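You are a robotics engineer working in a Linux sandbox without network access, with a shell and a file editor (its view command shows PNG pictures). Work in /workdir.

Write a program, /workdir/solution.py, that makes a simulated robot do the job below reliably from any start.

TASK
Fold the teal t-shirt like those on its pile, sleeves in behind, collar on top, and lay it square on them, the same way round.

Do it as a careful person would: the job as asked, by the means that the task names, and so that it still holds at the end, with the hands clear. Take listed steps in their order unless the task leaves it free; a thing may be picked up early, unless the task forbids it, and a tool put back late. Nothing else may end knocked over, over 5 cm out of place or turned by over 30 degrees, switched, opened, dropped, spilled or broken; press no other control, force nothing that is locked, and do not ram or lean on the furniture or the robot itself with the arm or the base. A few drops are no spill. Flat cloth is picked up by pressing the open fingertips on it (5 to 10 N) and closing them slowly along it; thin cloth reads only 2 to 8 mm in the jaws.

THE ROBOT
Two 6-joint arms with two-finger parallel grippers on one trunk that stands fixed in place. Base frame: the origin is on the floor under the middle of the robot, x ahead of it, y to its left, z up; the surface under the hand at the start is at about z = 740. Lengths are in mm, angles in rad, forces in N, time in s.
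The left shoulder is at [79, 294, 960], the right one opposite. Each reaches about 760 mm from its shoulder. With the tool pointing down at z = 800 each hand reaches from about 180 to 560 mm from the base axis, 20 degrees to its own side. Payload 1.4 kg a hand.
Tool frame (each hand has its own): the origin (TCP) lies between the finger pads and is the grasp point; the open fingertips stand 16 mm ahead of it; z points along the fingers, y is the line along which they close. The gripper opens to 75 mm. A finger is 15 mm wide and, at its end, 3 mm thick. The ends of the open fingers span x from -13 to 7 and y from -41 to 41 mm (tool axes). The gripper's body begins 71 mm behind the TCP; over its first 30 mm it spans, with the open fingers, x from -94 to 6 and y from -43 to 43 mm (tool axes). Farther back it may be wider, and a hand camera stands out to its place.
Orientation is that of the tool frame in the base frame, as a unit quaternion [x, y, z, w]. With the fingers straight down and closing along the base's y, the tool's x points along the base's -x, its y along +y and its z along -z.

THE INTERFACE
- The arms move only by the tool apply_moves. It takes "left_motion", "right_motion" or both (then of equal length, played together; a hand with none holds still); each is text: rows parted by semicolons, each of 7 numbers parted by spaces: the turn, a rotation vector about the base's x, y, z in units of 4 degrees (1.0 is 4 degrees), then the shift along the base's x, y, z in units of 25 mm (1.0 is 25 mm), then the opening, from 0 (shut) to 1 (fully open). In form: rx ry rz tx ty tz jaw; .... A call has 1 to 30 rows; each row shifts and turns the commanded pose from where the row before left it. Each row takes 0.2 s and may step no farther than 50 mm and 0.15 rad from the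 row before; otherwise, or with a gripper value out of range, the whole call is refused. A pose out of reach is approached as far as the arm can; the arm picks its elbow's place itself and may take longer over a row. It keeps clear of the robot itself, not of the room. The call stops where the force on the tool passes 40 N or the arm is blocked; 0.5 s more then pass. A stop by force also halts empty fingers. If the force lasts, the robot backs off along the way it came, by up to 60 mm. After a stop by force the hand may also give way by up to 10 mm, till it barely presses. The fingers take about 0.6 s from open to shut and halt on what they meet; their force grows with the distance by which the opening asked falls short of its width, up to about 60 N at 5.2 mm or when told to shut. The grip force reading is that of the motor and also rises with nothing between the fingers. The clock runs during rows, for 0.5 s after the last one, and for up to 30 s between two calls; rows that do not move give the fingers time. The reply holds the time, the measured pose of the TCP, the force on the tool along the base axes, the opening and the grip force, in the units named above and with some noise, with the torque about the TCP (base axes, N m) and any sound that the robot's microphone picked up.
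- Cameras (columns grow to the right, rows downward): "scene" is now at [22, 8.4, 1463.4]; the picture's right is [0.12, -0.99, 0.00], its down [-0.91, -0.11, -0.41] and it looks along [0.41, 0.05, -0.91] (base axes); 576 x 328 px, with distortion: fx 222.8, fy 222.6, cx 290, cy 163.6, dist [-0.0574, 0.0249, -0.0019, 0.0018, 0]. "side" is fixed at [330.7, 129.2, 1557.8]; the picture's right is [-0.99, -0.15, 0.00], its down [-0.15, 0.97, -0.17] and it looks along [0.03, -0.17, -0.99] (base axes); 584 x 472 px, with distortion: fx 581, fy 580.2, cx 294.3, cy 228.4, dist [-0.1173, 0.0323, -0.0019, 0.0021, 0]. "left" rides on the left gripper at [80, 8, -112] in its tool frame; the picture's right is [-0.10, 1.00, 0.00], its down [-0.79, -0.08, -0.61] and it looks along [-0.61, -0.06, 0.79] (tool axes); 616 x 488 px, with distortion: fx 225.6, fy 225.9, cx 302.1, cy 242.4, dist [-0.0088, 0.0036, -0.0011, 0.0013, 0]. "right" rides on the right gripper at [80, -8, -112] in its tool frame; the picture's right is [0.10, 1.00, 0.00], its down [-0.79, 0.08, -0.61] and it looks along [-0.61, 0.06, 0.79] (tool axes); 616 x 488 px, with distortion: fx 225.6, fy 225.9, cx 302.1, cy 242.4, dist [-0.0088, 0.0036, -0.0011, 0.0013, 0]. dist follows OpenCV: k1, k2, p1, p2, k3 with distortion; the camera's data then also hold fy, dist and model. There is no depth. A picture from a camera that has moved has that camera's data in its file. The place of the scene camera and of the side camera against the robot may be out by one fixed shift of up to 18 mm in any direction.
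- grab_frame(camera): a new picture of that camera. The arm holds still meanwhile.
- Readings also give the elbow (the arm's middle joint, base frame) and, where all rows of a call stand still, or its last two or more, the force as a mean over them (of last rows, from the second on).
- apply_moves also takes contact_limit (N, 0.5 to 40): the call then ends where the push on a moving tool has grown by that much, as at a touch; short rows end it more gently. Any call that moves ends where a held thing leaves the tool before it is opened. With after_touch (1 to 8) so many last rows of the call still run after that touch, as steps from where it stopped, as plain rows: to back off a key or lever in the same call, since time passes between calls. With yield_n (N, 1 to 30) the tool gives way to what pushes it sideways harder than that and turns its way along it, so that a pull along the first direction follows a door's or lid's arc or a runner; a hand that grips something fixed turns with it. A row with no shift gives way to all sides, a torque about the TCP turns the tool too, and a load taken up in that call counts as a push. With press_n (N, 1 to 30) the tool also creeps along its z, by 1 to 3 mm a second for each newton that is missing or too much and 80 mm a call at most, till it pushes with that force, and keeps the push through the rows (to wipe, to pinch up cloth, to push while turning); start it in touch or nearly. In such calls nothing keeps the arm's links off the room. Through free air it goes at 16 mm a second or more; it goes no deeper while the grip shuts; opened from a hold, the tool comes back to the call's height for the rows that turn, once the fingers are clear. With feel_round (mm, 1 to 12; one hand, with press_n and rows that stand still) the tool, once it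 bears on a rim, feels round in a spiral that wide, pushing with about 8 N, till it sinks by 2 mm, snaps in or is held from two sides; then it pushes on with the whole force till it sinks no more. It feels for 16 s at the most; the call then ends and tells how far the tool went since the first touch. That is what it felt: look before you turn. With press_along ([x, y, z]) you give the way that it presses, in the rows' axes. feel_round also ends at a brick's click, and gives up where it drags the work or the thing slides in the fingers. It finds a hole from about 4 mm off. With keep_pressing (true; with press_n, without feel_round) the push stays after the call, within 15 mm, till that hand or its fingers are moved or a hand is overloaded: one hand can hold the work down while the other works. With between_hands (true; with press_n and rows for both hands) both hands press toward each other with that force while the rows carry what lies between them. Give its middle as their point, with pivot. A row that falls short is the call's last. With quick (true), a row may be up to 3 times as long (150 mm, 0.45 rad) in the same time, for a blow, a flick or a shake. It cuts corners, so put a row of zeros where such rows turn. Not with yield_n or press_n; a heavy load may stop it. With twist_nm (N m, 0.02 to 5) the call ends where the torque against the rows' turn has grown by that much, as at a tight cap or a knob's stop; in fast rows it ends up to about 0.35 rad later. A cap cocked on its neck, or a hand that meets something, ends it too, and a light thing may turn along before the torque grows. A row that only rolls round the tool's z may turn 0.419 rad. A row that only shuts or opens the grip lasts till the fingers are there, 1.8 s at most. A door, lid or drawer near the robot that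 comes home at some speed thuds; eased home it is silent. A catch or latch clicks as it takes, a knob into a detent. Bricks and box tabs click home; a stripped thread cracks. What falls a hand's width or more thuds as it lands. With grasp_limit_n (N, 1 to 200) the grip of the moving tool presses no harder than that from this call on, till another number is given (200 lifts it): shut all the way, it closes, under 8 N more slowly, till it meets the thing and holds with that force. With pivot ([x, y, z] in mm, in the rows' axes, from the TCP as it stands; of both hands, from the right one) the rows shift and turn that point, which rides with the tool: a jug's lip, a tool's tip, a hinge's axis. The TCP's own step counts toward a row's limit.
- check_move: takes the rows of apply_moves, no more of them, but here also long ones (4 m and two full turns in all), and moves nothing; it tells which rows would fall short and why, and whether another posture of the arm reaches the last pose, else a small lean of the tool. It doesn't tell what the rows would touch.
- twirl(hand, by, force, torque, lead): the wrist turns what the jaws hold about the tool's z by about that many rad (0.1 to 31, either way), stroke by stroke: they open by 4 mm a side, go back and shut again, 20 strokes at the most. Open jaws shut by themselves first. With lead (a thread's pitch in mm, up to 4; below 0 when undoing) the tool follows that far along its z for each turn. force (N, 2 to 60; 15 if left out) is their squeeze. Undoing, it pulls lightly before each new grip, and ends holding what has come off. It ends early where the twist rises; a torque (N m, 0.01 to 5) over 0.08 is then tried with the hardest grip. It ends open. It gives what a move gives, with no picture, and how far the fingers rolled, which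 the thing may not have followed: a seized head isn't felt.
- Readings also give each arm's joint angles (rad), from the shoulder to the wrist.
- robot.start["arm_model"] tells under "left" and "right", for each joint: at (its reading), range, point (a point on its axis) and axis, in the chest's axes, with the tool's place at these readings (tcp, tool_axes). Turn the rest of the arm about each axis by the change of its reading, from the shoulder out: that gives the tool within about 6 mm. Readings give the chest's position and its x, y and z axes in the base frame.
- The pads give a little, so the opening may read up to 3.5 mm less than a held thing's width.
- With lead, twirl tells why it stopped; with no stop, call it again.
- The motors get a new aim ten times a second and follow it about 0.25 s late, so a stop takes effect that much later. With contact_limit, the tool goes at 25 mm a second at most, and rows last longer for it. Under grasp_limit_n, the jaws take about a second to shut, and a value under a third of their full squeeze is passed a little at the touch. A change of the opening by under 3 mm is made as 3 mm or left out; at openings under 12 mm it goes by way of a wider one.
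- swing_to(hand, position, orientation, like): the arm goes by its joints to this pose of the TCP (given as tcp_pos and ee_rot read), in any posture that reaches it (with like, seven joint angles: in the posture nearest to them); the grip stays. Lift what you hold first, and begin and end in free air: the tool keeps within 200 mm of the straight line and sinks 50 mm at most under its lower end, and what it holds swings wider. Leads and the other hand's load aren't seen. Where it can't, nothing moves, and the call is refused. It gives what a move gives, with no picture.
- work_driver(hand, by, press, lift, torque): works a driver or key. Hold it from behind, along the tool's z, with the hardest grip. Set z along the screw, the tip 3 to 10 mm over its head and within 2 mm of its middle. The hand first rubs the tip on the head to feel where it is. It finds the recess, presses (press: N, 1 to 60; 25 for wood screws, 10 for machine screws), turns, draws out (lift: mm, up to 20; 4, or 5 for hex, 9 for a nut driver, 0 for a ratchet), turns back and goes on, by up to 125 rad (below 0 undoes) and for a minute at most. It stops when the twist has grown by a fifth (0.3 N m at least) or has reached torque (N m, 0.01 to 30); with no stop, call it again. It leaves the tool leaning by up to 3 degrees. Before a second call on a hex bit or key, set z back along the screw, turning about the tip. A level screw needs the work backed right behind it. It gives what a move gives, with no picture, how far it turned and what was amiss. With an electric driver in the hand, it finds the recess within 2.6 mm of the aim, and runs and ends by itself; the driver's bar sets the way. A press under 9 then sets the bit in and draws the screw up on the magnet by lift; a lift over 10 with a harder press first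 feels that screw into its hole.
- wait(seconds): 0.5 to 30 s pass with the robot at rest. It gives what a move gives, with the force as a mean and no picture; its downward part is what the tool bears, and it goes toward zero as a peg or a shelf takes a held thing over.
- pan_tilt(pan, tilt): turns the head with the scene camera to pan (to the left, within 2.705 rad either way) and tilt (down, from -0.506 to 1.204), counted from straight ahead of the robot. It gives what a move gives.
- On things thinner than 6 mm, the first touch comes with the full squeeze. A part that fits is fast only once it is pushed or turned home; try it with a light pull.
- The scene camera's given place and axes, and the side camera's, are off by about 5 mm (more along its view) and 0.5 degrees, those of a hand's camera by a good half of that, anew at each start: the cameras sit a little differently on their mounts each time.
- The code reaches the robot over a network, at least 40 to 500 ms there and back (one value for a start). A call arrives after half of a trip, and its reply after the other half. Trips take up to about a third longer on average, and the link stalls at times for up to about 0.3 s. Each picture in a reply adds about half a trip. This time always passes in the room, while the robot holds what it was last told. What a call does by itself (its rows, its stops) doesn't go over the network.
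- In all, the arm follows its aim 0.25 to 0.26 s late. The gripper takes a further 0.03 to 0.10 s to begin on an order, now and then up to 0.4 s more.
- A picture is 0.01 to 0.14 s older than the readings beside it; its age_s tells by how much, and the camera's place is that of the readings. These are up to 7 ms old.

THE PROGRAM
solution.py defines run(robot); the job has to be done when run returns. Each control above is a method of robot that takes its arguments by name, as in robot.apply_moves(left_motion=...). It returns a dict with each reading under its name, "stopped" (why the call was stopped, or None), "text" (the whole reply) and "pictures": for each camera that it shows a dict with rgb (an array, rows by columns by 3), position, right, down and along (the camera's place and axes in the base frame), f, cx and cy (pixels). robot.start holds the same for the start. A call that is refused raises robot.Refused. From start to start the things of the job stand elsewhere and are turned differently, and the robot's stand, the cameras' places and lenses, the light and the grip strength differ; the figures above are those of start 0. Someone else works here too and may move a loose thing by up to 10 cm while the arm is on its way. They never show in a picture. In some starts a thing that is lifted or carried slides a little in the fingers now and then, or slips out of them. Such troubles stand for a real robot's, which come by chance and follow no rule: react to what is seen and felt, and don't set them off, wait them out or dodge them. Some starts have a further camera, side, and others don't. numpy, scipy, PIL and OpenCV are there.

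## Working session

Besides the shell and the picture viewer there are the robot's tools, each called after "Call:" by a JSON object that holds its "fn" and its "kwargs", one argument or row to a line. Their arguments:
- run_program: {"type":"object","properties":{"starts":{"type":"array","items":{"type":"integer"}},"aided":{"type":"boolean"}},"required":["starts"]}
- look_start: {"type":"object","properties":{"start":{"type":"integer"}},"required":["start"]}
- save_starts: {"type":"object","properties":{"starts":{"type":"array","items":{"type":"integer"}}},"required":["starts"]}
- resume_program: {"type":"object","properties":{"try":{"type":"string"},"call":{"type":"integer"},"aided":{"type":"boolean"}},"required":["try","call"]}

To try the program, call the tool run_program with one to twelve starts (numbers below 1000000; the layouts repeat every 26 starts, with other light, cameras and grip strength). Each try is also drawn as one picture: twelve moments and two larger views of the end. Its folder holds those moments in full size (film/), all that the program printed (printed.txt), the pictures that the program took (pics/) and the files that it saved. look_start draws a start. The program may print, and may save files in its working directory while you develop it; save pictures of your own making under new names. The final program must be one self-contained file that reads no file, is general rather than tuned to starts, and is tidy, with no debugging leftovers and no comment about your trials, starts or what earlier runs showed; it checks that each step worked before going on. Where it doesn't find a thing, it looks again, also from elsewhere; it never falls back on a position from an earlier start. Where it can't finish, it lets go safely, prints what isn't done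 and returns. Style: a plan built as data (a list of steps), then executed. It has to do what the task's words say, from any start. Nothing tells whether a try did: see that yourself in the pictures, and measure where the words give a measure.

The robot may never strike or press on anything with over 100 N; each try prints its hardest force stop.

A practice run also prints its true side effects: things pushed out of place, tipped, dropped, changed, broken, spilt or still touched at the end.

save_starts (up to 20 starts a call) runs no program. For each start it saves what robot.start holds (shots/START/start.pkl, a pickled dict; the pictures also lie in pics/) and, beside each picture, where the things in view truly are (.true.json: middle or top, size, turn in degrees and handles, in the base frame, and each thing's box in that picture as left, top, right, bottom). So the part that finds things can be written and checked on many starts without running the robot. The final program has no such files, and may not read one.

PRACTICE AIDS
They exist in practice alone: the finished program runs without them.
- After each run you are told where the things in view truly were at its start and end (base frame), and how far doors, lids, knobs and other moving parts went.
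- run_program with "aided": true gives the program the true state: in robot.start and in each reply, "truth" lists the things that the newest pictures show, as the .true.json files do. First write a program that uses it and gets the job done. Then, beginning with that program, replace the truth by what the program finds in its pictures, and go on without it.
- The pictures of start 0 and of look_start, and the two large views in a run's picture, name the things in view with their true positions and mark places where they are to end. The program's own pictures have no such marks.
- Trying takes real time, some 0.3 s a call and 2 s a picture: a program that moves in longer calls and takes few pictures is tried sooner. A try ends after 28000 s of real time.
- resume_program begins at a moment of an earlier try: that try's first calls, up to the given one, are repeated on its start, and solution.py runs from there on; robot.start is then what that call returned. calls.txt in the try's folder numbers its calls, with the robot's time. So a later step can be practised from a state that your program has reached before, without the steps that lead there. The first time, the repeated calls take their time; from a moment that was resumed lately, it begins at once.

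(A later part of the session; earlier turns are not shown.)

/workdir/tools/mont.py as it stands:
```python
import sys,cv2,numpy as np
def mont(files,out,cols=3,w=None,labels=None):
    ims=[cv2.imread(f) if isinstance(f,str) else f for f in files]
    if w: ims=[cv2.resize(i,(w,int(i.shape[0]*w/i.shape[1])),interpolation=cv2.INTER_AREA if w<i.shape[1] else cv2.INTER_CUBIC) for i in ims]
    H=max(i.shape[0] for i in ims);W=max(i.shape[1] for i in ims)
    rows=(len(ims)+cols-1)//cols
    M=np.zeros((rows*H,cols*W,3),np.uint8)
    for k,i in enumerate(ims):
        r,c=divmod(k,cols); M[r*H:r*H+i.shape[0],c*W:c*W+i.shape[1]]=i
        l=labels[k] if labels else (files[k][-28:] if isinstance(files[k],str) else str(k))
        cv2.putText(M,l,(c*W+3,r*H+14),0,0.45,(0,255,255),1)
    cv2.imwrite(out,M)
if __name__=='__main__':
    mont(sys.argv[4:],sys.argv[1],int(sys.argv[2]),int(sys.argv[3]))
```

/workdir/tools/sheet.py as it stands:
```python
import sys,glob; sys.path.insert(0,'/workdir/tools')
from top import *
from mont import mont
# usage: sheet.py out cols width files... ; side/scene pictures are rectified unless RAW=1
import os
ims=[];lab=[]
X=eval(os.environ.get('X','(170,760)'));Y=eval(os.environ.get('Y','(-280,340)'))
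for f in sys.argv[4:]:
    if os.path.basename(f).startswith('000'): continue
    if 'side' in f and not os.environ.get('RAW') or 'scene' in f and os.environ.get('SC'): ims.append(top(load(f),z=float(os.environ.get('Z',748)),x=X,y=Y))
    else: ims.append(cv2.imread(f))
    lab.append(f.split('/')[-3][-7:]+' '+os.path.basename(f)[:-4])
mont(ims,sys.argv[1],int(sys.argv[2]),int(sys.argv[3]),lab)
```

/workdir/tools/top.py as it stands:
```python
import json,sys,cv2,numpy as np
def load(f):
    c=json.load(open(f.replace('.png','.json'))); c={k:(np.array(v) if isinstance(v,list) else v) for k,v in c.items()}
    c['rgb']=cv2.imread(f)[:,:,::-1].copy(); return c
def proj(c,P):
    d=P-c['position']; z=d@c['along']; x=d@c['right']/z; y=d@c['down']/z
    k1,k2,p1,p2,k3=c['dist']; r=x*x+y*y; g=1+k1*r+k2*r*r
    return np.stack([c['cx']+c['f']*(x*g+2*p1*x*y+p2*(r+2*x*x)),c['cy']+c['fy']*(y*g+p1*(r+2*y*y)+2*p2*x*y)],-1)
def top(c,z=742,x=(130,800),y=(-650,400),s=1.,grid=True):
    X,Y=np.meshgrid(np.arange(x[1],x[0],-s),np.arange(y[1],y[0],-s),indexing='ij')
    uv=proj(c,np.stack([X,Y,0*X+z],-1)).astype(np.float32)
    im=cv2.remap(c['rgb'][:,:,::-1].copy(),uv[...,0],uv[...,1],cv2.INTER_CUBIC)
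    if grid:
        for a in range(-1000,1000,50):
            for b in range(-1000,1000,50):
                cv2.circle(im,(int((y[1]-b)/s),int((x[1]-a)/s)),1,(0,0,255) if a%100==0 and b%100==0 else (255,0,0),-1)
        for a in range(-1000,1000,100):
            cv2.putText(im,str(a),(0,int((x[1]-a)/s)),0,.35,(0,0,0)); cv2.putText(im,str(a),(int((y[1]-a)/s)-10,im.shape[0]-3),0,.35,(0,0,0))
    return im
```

Call:
{"fn": "run_program", "kwargs": {
  "starts": [0,26,52,78],
  "aided": true
}}

```text
start 0: the program ran to its end; ended at 97 s after 55 calls; force stops 0; side effects: none; picture: runs/007_start0/film.png
truly, at the start (base frame, mm): teal t-shirt middle [473.0, 32.0, 742.0], its own corners (two of the hem, then the upper outer ends) [[245.0, -138.0, 742.0], [239.0, 195.0, 742.0], [583.0, 287.0, 743.0], [592.0, -218.0, 743.0]], the middle of its top edge [676.0, 36.0, 742.0], 100% lying open
truly, at the end (base frame, mm): teal t-shirt middle [573.0, 12.0, 748.0], its own corners (two of the hem, then the upper outer ends) [[633.0, -70.0, 763.0], [706.0, 84.0, 746.0], [573.0, -22.0, 752.0], [601.0, -199.0, 743.0]], the middle of its top edge [670.0, 58.0, 742.0], 42% lying open; folded teal t-shirt middle [546.0, -397.0, 771.0], turned -121.0 degrees; folded teal t-shirt middle [554.0, -395.0, 750.0], turned -124.0 degrees
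0, 69.0, 751.0], [574.0, -19.0, 756.0], [608.0, -198.0, 742.0]], 'lies_open': 0.79, 'neck': [675.0, 58.0, 742.0]}
[42] over t=77.0 | l p=[243.7 106.7 792.5] e=[-1.   1.4  2. ] r=[0.2 0.  0.2] F=[ 0.7 -0.1  1. ] w=40.6 g=0.1 | r p=[249.4 -47.8 786.3] e=[ 2.1  0.4 -4.2] r=[-0.1 -0.  -0.4] F=[-0.9 -0.9  0.7] w=38.9 g=0.0
[43] low t=78.2 | l p=[243.7 106.2 763.4] e=[-1.   0.9  0.9] r=[0.3 0.1 0.2] F=[0.4 0.4 0.1] w=40.6 g=0.1 | r p=[250.1 -46.7 762.8] e=[2.8 1.5 0.3] r=[ 0.  -0.1 -0.7] F=[-4.2 -5.  26.5] w=38.6 g=0.0
[44] press t=79.8 | l p=[245.3 104.9 758.1] e=[ 0.6 -0.4 -4.4] r=[ 0.1 -0.1  0.3] F=[-3.3  2.7 13.4] w=40.6 g=0.1 | r p=[250.4 -47.6 763.8] e=[3.1 0.6 1.3] r=[ 0.2 -0.1 -0.5] F=[-1.4 -1.4 11.9] w=38.9 g=0.1
[45] close t=82.3 | l p=[260.8 101.6 760.1] e=[-1.9 -4.  -2.4] r=[-1.3  0.4  0.2] F=[-1.4 -0.3  8.4] w=3.9 g=23.6 | r p=[263.7 -45.7 764. ] e=[-1.6  2.2  1.5] r=[ 0.3  1.2 -0.4] F=[-2.6 -0.4  7.6] w=4.5 g=8.0
gap [67, 68, 69, 71, 74, 77, 80, 80, 80, 80, 80, 80, 81, 81, 81, 81, 81, 81, 81, 81]
slack [19, 24, 39, 60, 86, 113, 125, 124, 112, 92, 72, 54, 37, 23, 12, 3, -2, -4, -3, 2]
[47] half t=85.6 | l p=[453.5 109.7 926.8] e=[-2.4  0.7  0.8] r=[-0.  -0.   0.2] F=[-3.1  1.7 -0.5] w=3.9 g=22.4 | r p=[458.2 -45.2 924.5] e=[ 0.7 -0.7 -1.3] r=[ 0.1  0.2 -0.2] F=[-0.9 -1.3  0. ] w=4.5 g=8.4
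[49] half t=88.7 | l p=[645.  110.  791.3] e=[-2.2 -2.3  1.9] r=[-0.3  0.3  0.3] F=[ 0.6 -0.3  0.2] w=3.9 g=22.0 | r p=[648.2 -40.5 786.9] e=[ 0.2  0.8 -1.7] r=[ 0.2  0.5 -0.1] F=[ 3.6  2.2 -0.8] w=4.5 g=7.2
[51] open t=90.2 | l p=[645.1 110.5 788.4] e=[-2.1 -1.8 -1. ] r=[-0.1  0.1  0.3] F=[-0.8 -0.2 -0.2] w=30.0 g=0.1 | r p=[648.1 -40.8 786.1] e=[ 0.1  0.5 -2.5] r=[ 0.1  0.6 -0. ] F=[ 0.4 -1.  -0.5] w=30.5 g=0.0
[52] up t=92.3 | l p=[605.1 191.5 867.9] e=[-0.7 -0.1 -1.5] r=[ 0.2 -0.3  0.3] F=[ 2.6 -0.5  0.6] w=30.0 g=0.0 | r p=[ 609.6 -123.5  864.8] e=[ 0.2 -1.6 -3.8] r=[-0.2  0.6 -0.2] F=[ 1.2  0.  -0.5] w=30.5 g=0.0
[53] park t=96.3 | l p=[260.9 379.7 961.3] e=[ 0.9 -0.3  1.3] r=[-0.2 -0.  -0. ] F=[1.  0.2 0.6] w=38.9 g=0.0 | r p=[ 262.7 -381.   959.7] e=[ 2.7 -1.  -0.3] r=[ 0.1 -0.2 -0.3] F=[ 1.6 -0.2  1.2] w=39.5 g=0.2
   truth {'centre': [573.0, 12.0, 748.0], 'corners': [[501.0, -158.0, 745.0], [601.0, -199.0, 743.0], [703.0, 115.0, 742.0], [481.0, 124.0, 766.0]], 'top_z': 772.0, 'own_corners': [[633.0, -70.0, 763.0], [706.0, 84.0, 746.0], [573.0, -22.0, 752.0], [601.0, -199.0, 743.0]], 'lies_open': 0.42, 'neck': [670.0, 58.0, 742.0]}
wall 411.91620993614197

start 26: the program ran to its end; ended at 84 s after 56 calls; force stops 0; side effects: none; picture: runs/007_start26/film.png
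truly, at the start (base frame, mm): teal t-shirt middle [473.0, 32.0, 742.0], its own corners (two of the hem, then the upper outer ends) [[245.0, -138.0, 742.0], [239.0, 195.0, 742.0], [583.0, 287.0, 743.0], [592.0, -218.0, 743.0]], the middle of its top edge [676.0, 36.0, 742.0], 100% lying open
truly, at the end (base frame, mm): teal t-shirt middle [552.0, 70.0, 755.0], its own corners (two of the hem, then the upper outer ends) [[447.0, 90.0, 749.0], [682.0, 104.0, 744.0], [569.0, 51.0, 763.0], [545.0, 63.0, 767.0]], the middle of its top edge [674.0, 106.0, 742.0], 28% lying open; folded teal t-shirt middle [546.0, -397.0, 771.0], turned -121.0 degrees; folded teal t-shirt middle [554.0, -395.0, 750.0], turned -124.0 degrees
.0], [256.0, 111.0, 756.0], [568.0, 52.0, 767.0], [541.0, 66.0, 776.0]], 'lies_open': 0.56, 'neck': [676.0, 104.0, 742.0]}
[43] over t=67.0 | l p=[245.7 105.3 790.4] e=[ 1.  -0.  -0.1] r=[-0.   0.1 -0. ] F=[-0.3  0.4  0.7] w=40.4 g=0.1 | r p=[248.6 -49.2 787.8] e=[ 1.3 -1.  -2.7] r=[ 0.  -0.3 -0.2] F=[-0.2  0.2  0.7] w=39.0 g=0.1
[44] low t=68.0 | l p=[244.8 105.1 762.2] e=[ 0.1 -0.2 -0.3] r=[ 0.1 -0.   0. ] F=[0.  0.3 0.9] w=40.4 g=0.1 | r p=[249.3 -48.2 763.4] e=[ 2.  -0.   0.9] r=[ 0.1 -0.4 -0.3] F=[-3.7 -3.7 19.6] w=38.8 g=0.0
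[45] press t=69.4 | l p=[246.2 104.2 758.3] e=[ 1.5 -1.1 -4.2] r=[-0.1 -0.2 -0. ] F=[-2.8  2.6 11.9] w=40.3 g=0.1 | r p=[249.2 -48.1 763.7] e=[1.9 0.1 1.2] r=[ 0.1 -0.4 -0.3] F=[-2.1 -3.1 13. ] w=38.9 g=0.1
[46] close t=71.7 | l p=[261.9 100.7 760. ] e=[-0.8 -4.9 -2.5] r=[-0.8  1.   0.1] F=[-1.4  0.   7.5] w=4.4 g=12.6 | r p=[263.4 -46.7 764.3] e=[-1.9  1.2  1.8] r=[ 0.5  0.8 -0.3] F=[-2.3 -1.4  7.4] w=0.0 g=46.4
gap [67, 68, 69, 71, 74, 77, 80, 80, 80, 80, 80, 80, 81, 81, 81, 81, 81, 81, 81, 81]
slack [19, 24, 39, 60, 86, 113, 125, 124, 112, 92, 72, 54, 37, 23, 12, 3, -2, -4, -3, 2]
[48] half t=74.4 | l p=[454.5 107.4 926.4] e=[-1.4 -1.6  0.4] r=[0.5 0.3 0.1] F=[ 0.2 -1.  -0.3] w=4.3 g=11.2 | r p=[458.  -45.  925.4] e=[ 0.5 -0.5 -0.4] r=[ 0.1 -0.   0. ] F=[-2.  -1.1  0.3] w=0.0 g=45.9
[50] half t=77.0 | l p=[645.2 110.6 788.8] e=[-2.  -1.7 -0.6] r=[0.2 0.5 0.1] F=[ 3.2 -1.  -0.5] w=4.3 g=11.3 | r p=[647.4 -42.2 788.5] e=[-0.6 -0.9 -0.1] r=[ 0. -0.  0.] F=[ 3.1  0.3 -1.9] w=0.0 g=45.3
[52] open t=78.1 | l p=[645.9 110.8 788.2] e=[-1.3 -1.5 -1.2] r=[0.  0.5 0. ] F=[ 0.8 -0.2 -0.3] w=30.4 g=0.1 | r p=[647.7 -42.1 789.6] e=[-0.3 -0.8  1. ] r=[ 0.1  0.1 -0. ] F=[-1.1 -0.3 -0.1] w=30.0 g=0.1
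[53] up t=80.0 | l p=[605.8 190.3 868.1] e=[-0.  -1.3 -1.3] r=[0.1 0.3 0.2] F=[-0.8 -0.5 -0.8] w=30.4 g=0.1 | r p=[ 610.5 -123.2  867.8] e=[ 1.1 -1.3 -0.8] r=[-0.1  0.4  0. ] F=[ 2.2  0.4 -0.6] w=30.0 g=0.1
[54] park t=83.8 | l p=[261.9 379.6 960.7] e=[ 1.9 -0.4  0.7] r=[-0.5  0.1 -0. ] F=[0.2 1.  1. ] w=39.4 g=0.0 | r p=[ 261.6 -380.8  959. ] e=[ 1.6 -0.8 -1. ] r=[ 0.   0.1 -0.1] F=[ 1.4 -0.7  0.7] w=39.0 g=0.0
   truth {'centre': [552.0, 70.0, 755.0], 'corners': [[465.0, 151.0, 753.0], [475.0, -36.0, 759.0], [683.0, 14.0, 742.0], [663.0, 176.0, 748.0]], 'top_z': 800.0, 'own_corners': [[447.0, 90.0, 749.0], [682.0, 104.0, 744.0], [569.0, 51.0, 763.0], [545.0, 63.0, 767.0]], 'lies_open': 0.28, 'neck': [674.0, 106.0, 742.0]}
wall 418.9265718460083

start 52: the program ran to its end; ended at 105 s after 57 calls; force stops 1, the hardest at 45 N; side effects: none; picture: runs/007_start52/film.png
truly, at the start (base frame, mm): teal t-shirt middle [473.0, 32.0, 742.0], its own corners (two of the hem, then the upper outer ends) [[245.0, -138.0, 742.0], [239.0, 195.0, 742.0], [584.0, 286.0, 743.0], [592.0, -218.0, 743.0]], the middle of its top edge [676.0, 36.0, 742.0], 100% lying open; folded teal t-shirt middle [546.0, -398.0, 771.0], turned -121.0 degrees; folded teal t-shirt middle [554.0, -395.0, 750.0], turned -124.0 degrees
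truly, at the end (base frame, mm): teal t-shirt middle [553.0, 78.0, 757.0], its own corners (two of the hem, then the upper outer ends) [[472.0, 108.0, 742.0], [540.0, 167.0, 771.0], [452.0, 184.0, 755.0], [408.0, -87.0, 745.0]], the middle of its top edge [561.0, 128.0, 742.0], 33% lying open; folded teal t-shirt middle [546.0, -398.0, 771.0], turned -121.0 degrees; folded teal t-shirt middle [554.0, -395.0, 750.0], turned -124.0 degrees
.3 759.8] e=[ 1.8 -2.  -2.7] r=[0.1 0.7 0.1] F=[-0.1  3.4 15.4] w=40.2 g=0.0 | r p=[248.3 -47.5 763. ] e=[1.  0.7 0.5] r=[-0.5 -0.  -0.2] F=[ 0.1 -0.2  2.6] w=40.2 g=0.0
     >> stops so far: 1, the hardest at 45 N
[46] press t=85.8 | l p=[246.6 103.4 759.9] e=[ 1.9 -1.9 -2.6] r=[ 0.   0.5 -0. ] F=[-0.3  1.2 10.9] w=40.2 g=0.0 | r p=[248.4 -47.7 762.7] e=[1.1 0.5 0.2] r=[-0.5  0.1  0. ] F=[-1.7 -1.   5.8] w=39.9 g=0.1
     >> stops so far: 1, the hardest at 45 N
[47] close t=88.5 | l p=[259.6 100.9 759.7] e=[-3.1 -4.7 -2.8] r=[-0.8  1.9 -0.3] F=[-1.5 -0.1  5.6] w=4.5 g=6.6 | r p=[261.1 -46.8 761.8] e=[-4.2  1.1 -0.7] r=[ 0.1  1.8 -0.3] F=[-2.2 -0.6  7.7] w=0.0 g=46.2
     >> stops so far: 1, the hardest at 45 N
gap [67, 68, 69, 71, 74, 77, 80, 80, 80, 80, 80, 80, 81, 81, 81, 81, 81, 81, 81, 81]
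slack [19, 24, 39, 60, 86, 113, 125, 124, 112, 92, 72, 54, 37, 23, 12, 3, -2, -4, -3, 2]
[49] half t=91.9 | l p=[455.9 108.7 925.5] e=[ 0.  -0.3 -0.5] r=[0.4 0.9 0.1] F=[-2.3  0.2 -1. ] w=3.0 g=60.4 | r p=[460.3 -44.2 925.1] e=[ 2.8  0.3 -0.7] r=[-0.1  0.1 -0. ] F=[1.  1.  0.4] w=0.0 g=46.1
     >> stops so far: 1, the hardest at 45 N
[51] half t=95.4 | l p=[647.2 111.4 788.2] e=[ 0.  -0.9 -1.2] r=[-0.1  0.8 -0.1] F=[-2.9  0.3  0.1] w=3.0 g=59.8 | r p=[649.3 -39.3 790.9] e=[1.3 2.  2.3] r=[ 0.2  0.4 -0.2] F=[ 2.1  1.  -0.1] w=0.0 g=46.3
     >> stops so far: 1, the hardest at 45 N
[53] open t=97.4 | l p=[648.4 111.6 789. ] e=[ 1.2 -0.7 -0.4] r=[ 0.1  0.4 -0.1] F=[-0.1  0.4  0.6] w=29.7 g=0.0 | r p=[648.9 -40.3 788.3] e=[ 0.9  1.  -0.3] r=[-0.2  0.3 -0.2] F=[-2.5 -1.6  1.1] w=30.0 g=0.1
     >> stops so far: 1, the hardest at 45 N
[54] up t=99.6 | l p=[609.  190.6 867.5] e=[ 3.2 -1.  -1.9] r=[0.4 0.5 0. ] F=[2.6 0.  0.3] w=30.0 g=0.1 | r p=[ 609.7 -121.5  866.1] e=[ 0.3  0.4 -2.5] r=[-0.3  0.4 -0.3] F=[ 2.8  0.1 -0.6] w=30.0 g=0.0
     >> stops so far: 1, the hardest at 45 N
[55] park t=103.8 | l p=[263.3 378.8 960.4] e=[ 3.3 -1.2  0.4] r=[-0.3 -0.2 -0. ] F=[-0.5 -0.2  0.4] w=39.0 g=0.0 | r p=[ 261.3 -380.8  960.1] e=[ 1.3 -0.8  0.1] r=[ 0.2  0.2 -0.2] F=[-0.3 -0.3  0.1] w=39.0 g=0.0
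     >> stops so far: 1, the hardest at 45 N
   truth {'centre': [553.0, 78.0, 757.0], 'corners': [[414.0, -98.0, 746.0], [515.0, -90.0, 749.0], [661.0, 147.0, 764.0], [460.0, 192.0, 750.0]], 'top_z': 794.0, 'own_corners': [[472.0, 108.0, 742.0], [540.0, 167.0, 771.0], [452.0, 184.0, 755.0], [408.0, -87.0, 745.0]], 'lies_open': 0.33, 'neck': [561.0, 128.0, 742.0]}
wall 435.5912570953369

start 78: the program ran to its end; ended at 98 s after 55 calls; force stops 2, the hardest at 45 N; side effects: none; picture: runs/007_start78/film.png
truly, at the start (base frame, mm): teal t-shirt middle [473.0, 32.0, 742.0], its own corners (two of the hem, then the upper outer ends) [[245.0, -138.0, 742.0], [239.0, 195.0, 742.0], [583.0, 287.0, 743.0], [592.0, -218.0, 743.0]], the middle of its top edge [676.0, 36.0, 742.0], 100% lying open; folded teal t-shirt middle [546.0, -397.0, 771.0], turned -121.0 degrees; folded teal t-shirt middle [554.0, -395.0, 750.0], turned -124.0 degrees
truly, at the end (base frame, mm): teal t-shirt middle [530.0, 85.0, 760.0], its own corners (two of the hem, then the upper outer ends) [[474.0, 74.0, 763.0], [505.0, 77.0, 776.0], [586.0, 63.0, 741.0], [470.0, -93.0, 741.0]], the middle of its top edge [562.0, 148.0, 742.0], 28% lying open; folded teal t-shirt middle [546.0, -397.0, 771.0], turned -121.0 degrees; folded teal t-shirt middle [554.0, -395.0, 750.0], turned -124.0 degrees
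0.1 -0.6  1. ] r=[-0.  -0.1 -0.1] F=[ 0.3 -0.7  0.4] w=38.5 g=0.0 | r p=[247.2 -51.  760. ] e=[-0.1 -2.8 -2.5] r=[-0.8 -0.  -0.6] F=[-5.6 -5.9 30.7] w=38.5 g=0.0
     >> stops so far: 2, the hardest at 45 N
[44] press t=79.8 | l p=[244.4 104.4 760.5] e=[-0.3 -0.9 -2. ] r=[-0.1  0.1  0.1] F=[-1.3  1.8 11.7] w=38.5 g=0.0 | r p=[247.6 -50.2 762. ] e=[ 0.3 -2.  -0.5] r=[-0.4 -0.2 -0.4] F=[-2.8 -2.1 12.4] w=38.8 g=0.0
     >> stops so far: 2, the hardest at 45 N
[45] close t=82.4 | l p=[258.  101.8 759.7] e=[-4.7 -3.8 -2.8] r=[-0.9  1.   0.3] F=[-3.4  1.3  8.5] w=2.8 g=59.7 | r p=[260.  -49.8 762.1] e=[-5.3 -1.9 -0.4] r=[-0.1  1.4 -0.3] F=[-2.  -1.2  6.7] w=0.0 g=46.0
     >> stops so far: 2, the hardest at 45 N
gap [67, 68, 69, 71, 74, 77, 80, 80, 80, 80, 80, 80, 81, 81, 81, 81, 81, 81, 81, 81]
slack [19, 24, 39, 60, 86, 113, 125, 124, 112, 92, 72, 54, 37, 23, 12, 3, -2, -4, -3, 2]
[47] half t=85.6 | l p=[454.  109.3 925.6] e=[-1.9  0.3 -0.4] r=[0.  0.3 0.5] F=[-2.1  0.5 -1.1] w=2.8 g=59.6 | r p=[456.5 -47.  927.1] e=[-1.  -2.5  1.3] r=[ 0.1 -0.4 -0.4] F=[-1.4 -0.8 -0.2] w=0.0 g=46.5
     >> stops so far: 2, the hardest at 45 N
[49] half t=89.0 | l p=[644.  111.  789.3] e=[-3.2 -1.3 -0.1] r=[-0.3  0.7  0.3] F=[ 0.4 -0.8  1.1] w=2.8 g=59.6 | r p=[648.5 -42.4 789.9] e=[ 0.5 -1.1  1.3] r=[-0.  -0.1 -0.4] F=[ 1.5  1.  -0.4] w=0.0 g=46.1
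     >> stops so far: 2, the hardest at 45 N
[51] open t=90.6 | l p=[646.2 110.1 789.8] e=[-1.  -2.2  0.4] r=[-0.   0.2 -0.2] F=[-1.   0.5  0.5] w=29.7 g=0.1 | r p=[648.5 -43.6 789. ] e=[ 0.5 -2.3  0.4] r=[-0.   0.1 -0.5] F=[-1.8  0.1  0. ] w=30.1 g=0.1
     >> stops so far: 2, the hardest at 45 N
[52] up t=92.8 | l p=[606.1 190.8 867.8] e=[ 0.3 -0.8 -1.6] r=[0.4 0.  0. ] F=[ 2.3 -0.4 -0.2] w=29.7 g=0.1 | r p=[ 608.3 -124.7  867.7] e=[-1.1 -2.8 -0.9] r=[-0.3  0.4 -0.6] F=[ 2.8  0.2 -1. ] w=30.1 g=0.1
     >> stops so far: 2, the hardest at 45 N
[53] park t=96.8 | l p=[261.  378.9 960.2] e=[ 1.  -1.1  0.2] r=[ 0.1  0.1 -0. ] F=[-0.9  0.4 -0.6] w=38.8 g=0.0 | r p=[ 261.2 -382.1  959.9] e=[ 1.2 -2.1 -0.1] r=[-0.2  0.3  0.2] F=[ 0.8 -0.3  0.1] w=38.8 g=0.1
     >> stops so far: 2, the hardest at 45 N
   truth {'centre': [530.0, 85.0, 760.0], 'corners': [[375.0, 136.0, 750.0], [461.0, -99.0, 746.0], [659.0, 77.0, 766.0], [635.0, 140.0, 776.0]], 'top_z': 803.0, 'own_corners': [[474.0, 74.0, 763.0], [505.0, 77.0, 776.0], [586.0, 63.0, 741.0], [470.0, -93.0, 741.0]], 'lies_open': 0.28, 'neck': [562.0, 148.0, 742.0]}
wall 429.1000990867615
```

```bash
cd /workdir; for s in 0 52 78; do echo == $s; grep -e ' close ' -e STOPPED -e FIX -e ' low ' -e ' press ' runs/007_start$s/printed.txt | grep -v '| r p.*| ' | head -14 | cut -c1-135; done; python3 tools/sheet.py view/a.png 6 300 $(for s in 0 26 52 78; do ls runs/007_start$s/pics/*.png | grep -v 000_ | sed -n '1,5p;9p'; done)
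```

```text
== 0
[3] low t=5.0 | l p=[565.6 290.3 765. ] e=[-0.6  0.2  1.3] r=[ 0.1 -0.1 -0.1] F=[ 0.4  0.  -0.3] w=35.8 g=0.1
[4] press t=6.7 | l p=[565.6 290.3 757.4] e=[-0.6  0.2 -6.3] r=[ 0.1 -0.1 -0.1] F=[-0.9  0.5  8.5] w=35.6 g=0.1
[5] close t=9.3 | l p=[566.5 278.5 756. ] e=[ 0.   4.4 -7.7] r=[ 1.3 -0.  -0.3] F=[-2.9  1.5  8.2] w=2.0 g=9.0
[12] low t=21.5 | l p=[291.2 173.7 760.8] e=[-0.4 -1.4 -3.2] r=[ 0.3 -0.   0.3] F=[-1.2  0.8 -0.1] w=35.8 g=0.1
[13] press t=23.0 | l p=[290.8 173.5 758.8] e=[-0.8 -1.6 -5.2] r=[0.2 0.2 0.2] F=[1.5 0.4 8.9] w=35.8 g=0.1
[14] close t=25.6 | l p=[288.4 162.1 758.3] e=[-3.5  3.  -5.7] r=[ 1.1  0.9 -0.4] F=[1.6 1.3 9.7] w=1.7 g=10.5
[21] FIX t=36.1 | l p=[261.  380.5 958.8] e=[ 1.   0.5 -1.2] r=[-0.7  0.1 -0.4] F=[ 0.4 -0.3 -0.6] w=40.6 g=0.0
[23] low t=40.1 | r p=[ 573.5 -222.5  766. ] e=[-0.5 -0.7  2.6] r=[ 0.2 -0.1 -0.3] F=[-0.5  0.3  0. ] w=36.1 g=0.1
[24] press t=41.6 | r p=[ 573.  -222.4  760. ] e=[-1.  -0.6 -3.4] r=[ 0.2  0.  -0. ] F=[-0.2 -0.6  9.3] w=35.8 g=0.0
[25] close t=44.2 | r p=[ 573.6 -209.3  760.3] e=[-0.1 -3.5 -3.1] r=[-0.6  0.   0.2] F=[-1.6 -1.1  8.7] w=1.1 g=2.4
STOPPED t=45.4 | l p=[261.  380.4 958.9] e=[ 1.   0.4 -1.1] r=[-0.7  0.1 -0.4] F=[ 0.  -0.5 -0.9] w=40.6 g=0.0 | r p=[ 570.5 -174.8  82
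[32] low t=57.7 | r p=[ 268.6 -131.6  763.5] e=[ 0.3  0.2 -0.2] r=[-0.2  0.2 -0.4] F=[ 0.4 -0.2  0.3] w=35.6 g=0.1
[33] press t=59.3 | r p=[ 266.  -130.8  756.6] e=[-2.3  1.  -7.1] r=[ 0.2  0.9 -0.3] F=[ 1.9 -1.   9.4] w=35.6 g=0.0
[34] close t=61.8 | r p=[ 263.2 -118.8  757. ] e=[-4.8 -3.  -6.7] r=[-0.5  1.5 -0. ] F=[ 0.9 -1.4  7.5] w=1.4 g=0.9
== 52
[3] low t=5.5 | l p=[580.7 273.9 764.8] e=[0.  0.5 1.1] r=[0.1 0.  0.1] F=[-0.3  0.  -0.1] w=36.0 g=0.1
[4] press t=7.1 | l p=[580.2 274.  757.1] e=[-0.5  0.6 -6.6] r=[-0.   0.2  0.2] F=[2.8 0.  7.2] w=36.0 g=0.0
[5] close t=9.7 | l p=[572.5 267.5 755.8] e=[ 4.8  3.5 -7.9] r=[ 0.8 -1.  -0. ] F=[0.6 0.  8.4] w=0.0 g=9.8
STOPPED t=20.9 | l p=[255.8 180.5 766.2] e=[  1.8 -15.7 -25. ] r=[11.4  5.1 18.9] F=[-0.2  0.5  3.7] w=36.0 g=0.1 | r p=[ 311.2 -121.5 
[12] low t=22.4 | l p=[256.5 192.  761.6] e=[ 2.5 -4.2 -1.6] r=[-1.8 -0.5  1.5] F=[ 1.3 -2.6  6.2] w=36.0 g=0.1
[13] press t=24.0 | l p=[256.3 192.1 761.2] e=[ 2.3 -4.1 -2. ] r=[-1.8 -0.4  1.5] F=[ 1.4 -1.2  9.9] w=36.0 g=0.1
[14] close t=26.6 | l p=[253.7 186.  761.3] e=[-0.6  5.8 -1.9] r=[ 0.3 -0.2 -0.1] F=[0.3 1.6 7.8] w=3.3 g=15.3
[21] FIX t=37.7 | l p=[260.3 379.8 960.6] e=[ 0.3 -0.2  0.6] r=[-0.4  0.  -0.2] F=[-0.9  0.2 -0.7] w=40.2 g=0.0
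[23] low t=41.7 | r p=[ 588.3 -205.7  765.2] e=[0.3 0.2 2. ] r=[-0.  -0.1  0. ] F=[-0.5 -0.2  0.4] w=36.0 g=0.0
[24] press t=43.3 | r p=[ 587.3 -206.   758.9] e=[-0.7 -0.1 -4.3] r=[-0.2 -0.1  0. ] F=[-0.3  0.8  8.9] w=36.0 g=0.2
[25] close t=45.9 | r p=[ 582.6 -200.8  758.7] e=[ 7.9 -3.8 -4.5] r=[-0.7 -1.6 -0.3] F=[ 2.1 -1.5  8.3] w=0.0 g=46.0
[32] low t=59.4 | r p=[199.1  33.2 765.3] e=[-3.1 -0.1  5. ] r=[ 0.2  0.9 -0.1] F=[ 0.2 -3.  10.4] w=35.7 g=0.0
[33] press t=61.0 | r p=[199.2  32.9 765.9] e=[-3.  -0.4  5.6] r=[ 0.3  0.8 -0. ] F=[ 2.3 -1.5  9.7] w=36.0 g=0.0
[34] close t=63.6 | r p=[197.7  45.8 768.1] e=[-4.2 -3.5  7.8] r=[-1.2  1.7 -0.2] F=[ 0.5 -2.3  6.7] w=2.1 g=59.4
== 78
[3] low t=5.1 | l p=[555.9 280.9 765.3] e=[-1.  -0.1  1.5] r=[ 0.2  0.1 -0.2] F=[-3.2  0.2  0.1] w=30.1 g=0.0
[4] press t=6.6 | l p=[556.1 281.3 757. ] e=[-0.8  0.3 -6.8] r=[ 0.   0.2 -0.1] F=[0.3 0.5 8.4] w=30.1 g=0.0
[5] close t=9.2 | l p=[556.1 271.7 756.4] e=[-1.   3.7 -7.4] r=[ 0.7  0.1 -0. ] F=[-1.   0.6  7.8] w=1.8 g=17.3
STOPPED t=20.4 | l p=[324.8 154.4 759.6] e=[ 34.2 -21.7 -32.4] r=[-3.7 -7.1  0.3] F=[ 0.6 -1.3  5.2] w=35.7 g=0.0 | r p=[ 310.  -122.8 
[12] low t=21.8 | l p=[286.6 178.5 764.5] e=[-4.   2.4  0.5] r=[ 0.7  0.8 -0.1] F=[-0.6 -0.1 -0.1] w=35.7 g=0.0
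[13] press t=23.4 | l p=[285.5 178.3 758.7] e=[-5.1  2.2 -5.3] r=[ 0.7  1.  -0.1] F=[ 0.8  1.2 12.1] w=35.7 g=0.0
[14] close t=25.9 | l p=[283.8 167.3 758.4] e=[-7.1  7.2 -5.6] r=[ 1.8  1.7 -0.8] F=[-0.4  1.9  8.6] w=2.4 g=12.9
[21] FIX t=36.9 | l p=[261.2 381.1 959.2] e=[ 1.2  1.1 -0.8] r=[-0.5  0.1 -0.2] F=[0.4 0.6 0.4] w=38.5 g=0.0
[23] low t=40.7 | r p=[ 564.9 -213.4  764.9] e=[ 0.6 -0.4  1.4] r=[ 0.1 -0.2  0.1] F=[ 1.3 -0.5 -0.3] w=30.4 g=0.1
[24] press t=42.3 | r p=[ 564.6 -213.3  757.8] e=[ 0.3 -0.3 -5.7] r=[ 0.1 -0.1  0.1] F=[-1.6 -0.7  8.5] w=30.4 g=0.0
STOPPED t=44.5 | l p=[261.6 381.  959.3] e=[ 1.6  1.  -0.7] r=[-0.6 -0.  -0.2] F=[ 0.6 -0.6 -0.6] w=38.5 g=0.0 | r p=[ 565.6 -201.9  75
[25] close t=44.5 | r p=[ 565.6 -201.9  759.5] e=[0. 0. 0.] r=[0. 0. 0.] F=[2.6 0.7 3.2] w=0.0 g=0.0 STOP stopped in row 7 (right hand)
[32] low t=57.4 | r p=[196.3 -41.9 763.1] e=[-0.9 -1.2  2.8] r=[-0.2  0.2 -0.1] F=[-0.6 -1.4  5.3] w=36.0 g=0.2
[33] press t=59.0 | r p=[195.6 -41.2 763.1] e=[-1.6 -0.5  2.8] r=[ 0.1  0.6 -0.2] F=[ 0.2 -0.6  7. ] w=36.0 g=0.0
```

View /workdir/view/a.png

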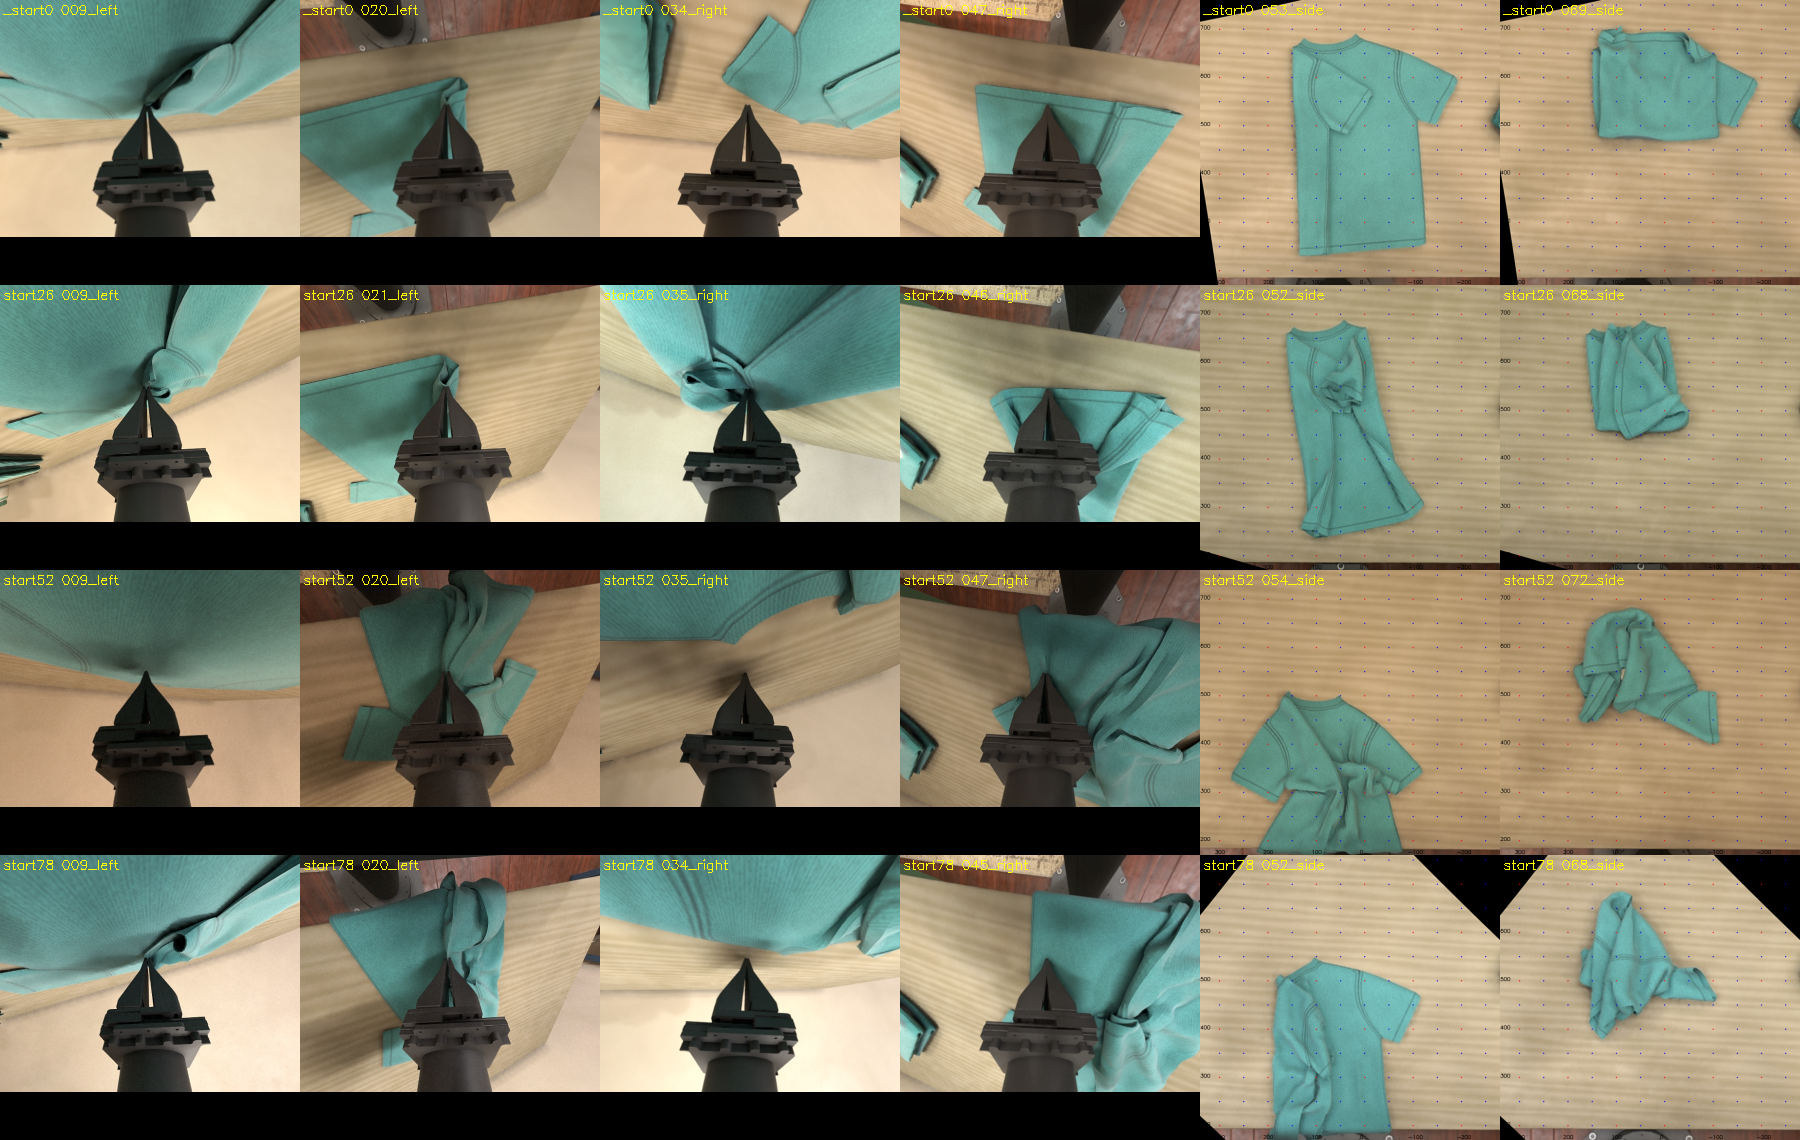

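```bash
cd /workdir; grep -v 'stops so far' runs/007_start78/printed.txt | sed -n '6,13p' | cut -c1-420; echo; grep -h STOPPED runs/007_start*/printed.txt | sed 's/.*STOP /STOP /' | cut -c1-300; grep -h '>>' runs/007_start*/printed.txt | grep -v 'stops so' | sort | uniq -c; sed -n '15,21p' runs/007_start0/printed.txt | cut -c1-150;  cat runs/007_start78/calls.txt | head -14
```

```text
[6] arc t=13.1 | l p=[552.2 -21.4 763.3] e=[-1.7 -0.5 -5. ] r=[-0.3  0.2 -0.2] F=[ 2.9 -2.2 -0.1] w=1.8 g=17.2
[8] open t=14.7 | l p=[552.1 -21.4 763.1] e=[-1.8 -0.5 -5.2] r=[0.1 0.1 0.1] F=[-1.3  2.   0.2] w=29.7 g=0.2
[9] sweep t=16.2 | l p=[553.5 -56.7 765. ] e=[ -0.8   6.2 -37.3] r=[1.1 0.3 0.7] F=[ 3.  -2.2 -1.3] w=29.7 g=0.0
     >> left hand out of reach, approached as far as the arm can: row 3 (row 3: the arm would meet the other arm; short by 3.0 mm and 0.017 rad)
[10] up t=17.2 | l p=[553.5 -56.8 764.5] e=[ -0.8   6.1 -77.8] r=[1.1 0.2 0.8] F=[ 1.  -1.3 -1.1] w=29.7 g=0.0
     >> left hand out of reach, approached as far as the arm can: row 1 (row 1: the arm would meet the other arm; short by 20.0 mm and 0.0 rad)
   truth {'centre': [474.0, 5.0, 745.0], 'corners': [[248.0, -136.0, 742.0], [585.0, -219.0, 743.0], [689.0, 98.0, 742.0], [284.0, 180.0, 742.0]], 'top_z': 767.0, 'own_corners': [[248.0, -136.0, 742.0], [284.0, 180.0, 742.0], [569.0, -31.0, 760.0], [595.0, -212.0, 742.0]], 'lies_open': 0.8, 'neck': [674.0, 43.0, 742.0]}
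STOPPED t=20.4 | l p=[324.8 154.4 759.6] e=[ 34.2 -21.7 -32.4] r=[-3.7 -7.1  0.3] F=[ 0.6 -1.3  5.2] w=35.7 g=0.0 | r p=[ 310.  -122.8  952.7] e=[-0.9 -0.1  0.1] r=[-0.   0.2  0. ] F=[ 0.1 -0.7  0.2] w=74.9 g=0.0 STOP stopped in row 9 (left hand): the force on the tool passed its limit at 45 N (the readings are from after the stop); the commanded pose is now the measured one

STOP stopped in row 3 (right hand): the held thing left the tool; the commanded pose is now the measured one
STOP stopped in row 10 (left hand): the force on the tool passed its limit at 45 N (the readings are from after the stop); the commanded pose is now the measured one
STOP stopped in row 9 (left hand): the force on the tool passed its limit at 45 N (the readings are from after the stop); the commanded pose is now the measured one
STOP stopped in row 7 (right hand): the force on the tool passed its limit at 40 N (the readings are from after the stop); the commanded pose is now the measured one
      3      >> left hand out of reach, approached as far as the arm can: row 1 (row 1: the arm would meet the other arm; short by 10.0 mm and 0.0 rad)
      1      >> left hand out of reach, approached as far as the arm can: row 1 (row 1: the arm would meet the other arm; short by 20.0 mm and 0.0 rad)
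      1      >> left hand out of reach, approached as far as the arm can: row 1 (row 1: the arm would meet the other arm; short by 20.0 mm and 0.07 rad)
      1      >> left hand out of reach, approached as far as the arm can: row 1 (row 1: the arm would meet the other arm; short by 8.0 mm and 0.087 rad)
      1      >> left hand out of reach, approached as far as the arm can: row 1 (row 1: the arm would meet the other arm; short by 9.0 mm and 0.0 rad)
      1      >> left hand out of reach, approached as far as the arm can: row 10 (row 10: the arm would meet the other arm; short by 7.0 mm and 0.017 rad)
      1      >> left hand out of reach, approached as far as the arm can: row 12 (row 12: the arm would meet the other arm; short by 10.0 mm and 0.035 rad)
      1      >> left hand out of reach, approached as far as the arm can: row 12 (row 12: the arm would meet the other arm; short by 7.0 mm and 0.017 rad)
      1      >> left hand out of reach, approached as far as the arm can: row 2 (row 2: the arm would meet the other arm; short by 4.0 mm and 0.017 rad)
      1      >> left hand out of reach, approached as far as the arm can: row 2 (row 2: the arm would meet the other arm; short by 7.0 mm and 0.017 rad)
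      1      >> left hand out of reach, approached as far as the arm can: row 2 (row 2: the arm would meet the other arm; short by 9.0 mm and 0.035 rad)
      1      >> left hand out of reach, approached as far as the arm can: row 3 (row 3: the arm would meet the other arm; short by 3.0 mm and 0.017 rad)
      1      >> left hand out of reach, approached as far as the arm can: row 3 (row 3: the arm would meet the other arm; short by 5.0 mm and 0.017 rad)
      1      >> left hand out of reach, approached as far as the arm can: row 4 (row 4: the arm would meet the other arm; short by 11.0 mm and 0.035 rad)
      1      >> left hand out of reach, approached as far as the arm can: row 8 (row 8: the arm would meet the other arm; short by 7.0 mm and 0.017 rad)
      1      >> the left forearm leant on something, up to 6 N
[15] arc t=28.3 | l p=[267.6  79.8 803.7] e=[ 6.2 24.  34.8] r=[-8.8 -4.3  0.2] F=[-1.2  1.6  1.1] w=1.7 g=10.4
     >> left hand out of reach, approached as far as the arm can: row 10 (row 10: the arm would meet the other arm; short by 7.0 mm and 0.017 rad)
[17] open t=29.8 | l p=[267.5  79.9 803.8] e=[ 6.1 24.1 34.9] r=[-8.5 -4.4  0.3] F=[0.3 0.7 0.1] w=29.7 g=0.2
[18] sweep t=30.9 | l p=[267.5  79.9 803.8] e=[ 5.6 54.1  0.9] r=[-8.5 -4.4  0.3] F=[-0.4  0.8  0.4] w=29.7 g=0.1
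     >> left hand out of reach, approached as far as the arm can: row 1 (row 1: the arm would meet the other arm; short by 10.0 mm and 0.0 rad)
[19] up t=31.9 | l p=[267.5  79.9 803.8] e=[  7.8  53.7 -39.7] r=[-6.7  4.   1.4] F=[0.4 0.2 0.1] w=29.7 g=0.0
     >> left hand out of reach, approached as far as the arm can: row 1 (row 1: the arm would meet the other arm; short by 20.0 mm and 0.07 rad)
1 1.6 s pan_tilt
2 3.9 s apply_moves
3 5.1 s apply_moves
4 6.6 s apply_moves
5 9.2 s apply_moves
6 13.1 s apply_moves
7 13.4 s grab_frame
8 14.7 s apply_moves
9 16.2 s apply_moves
10 17.2 s apply_moves
11 20.4 s apply_moves
12 21.8 s apply_moves
13 23.4 s apply_moves
14 25.9 s apply_moves
```

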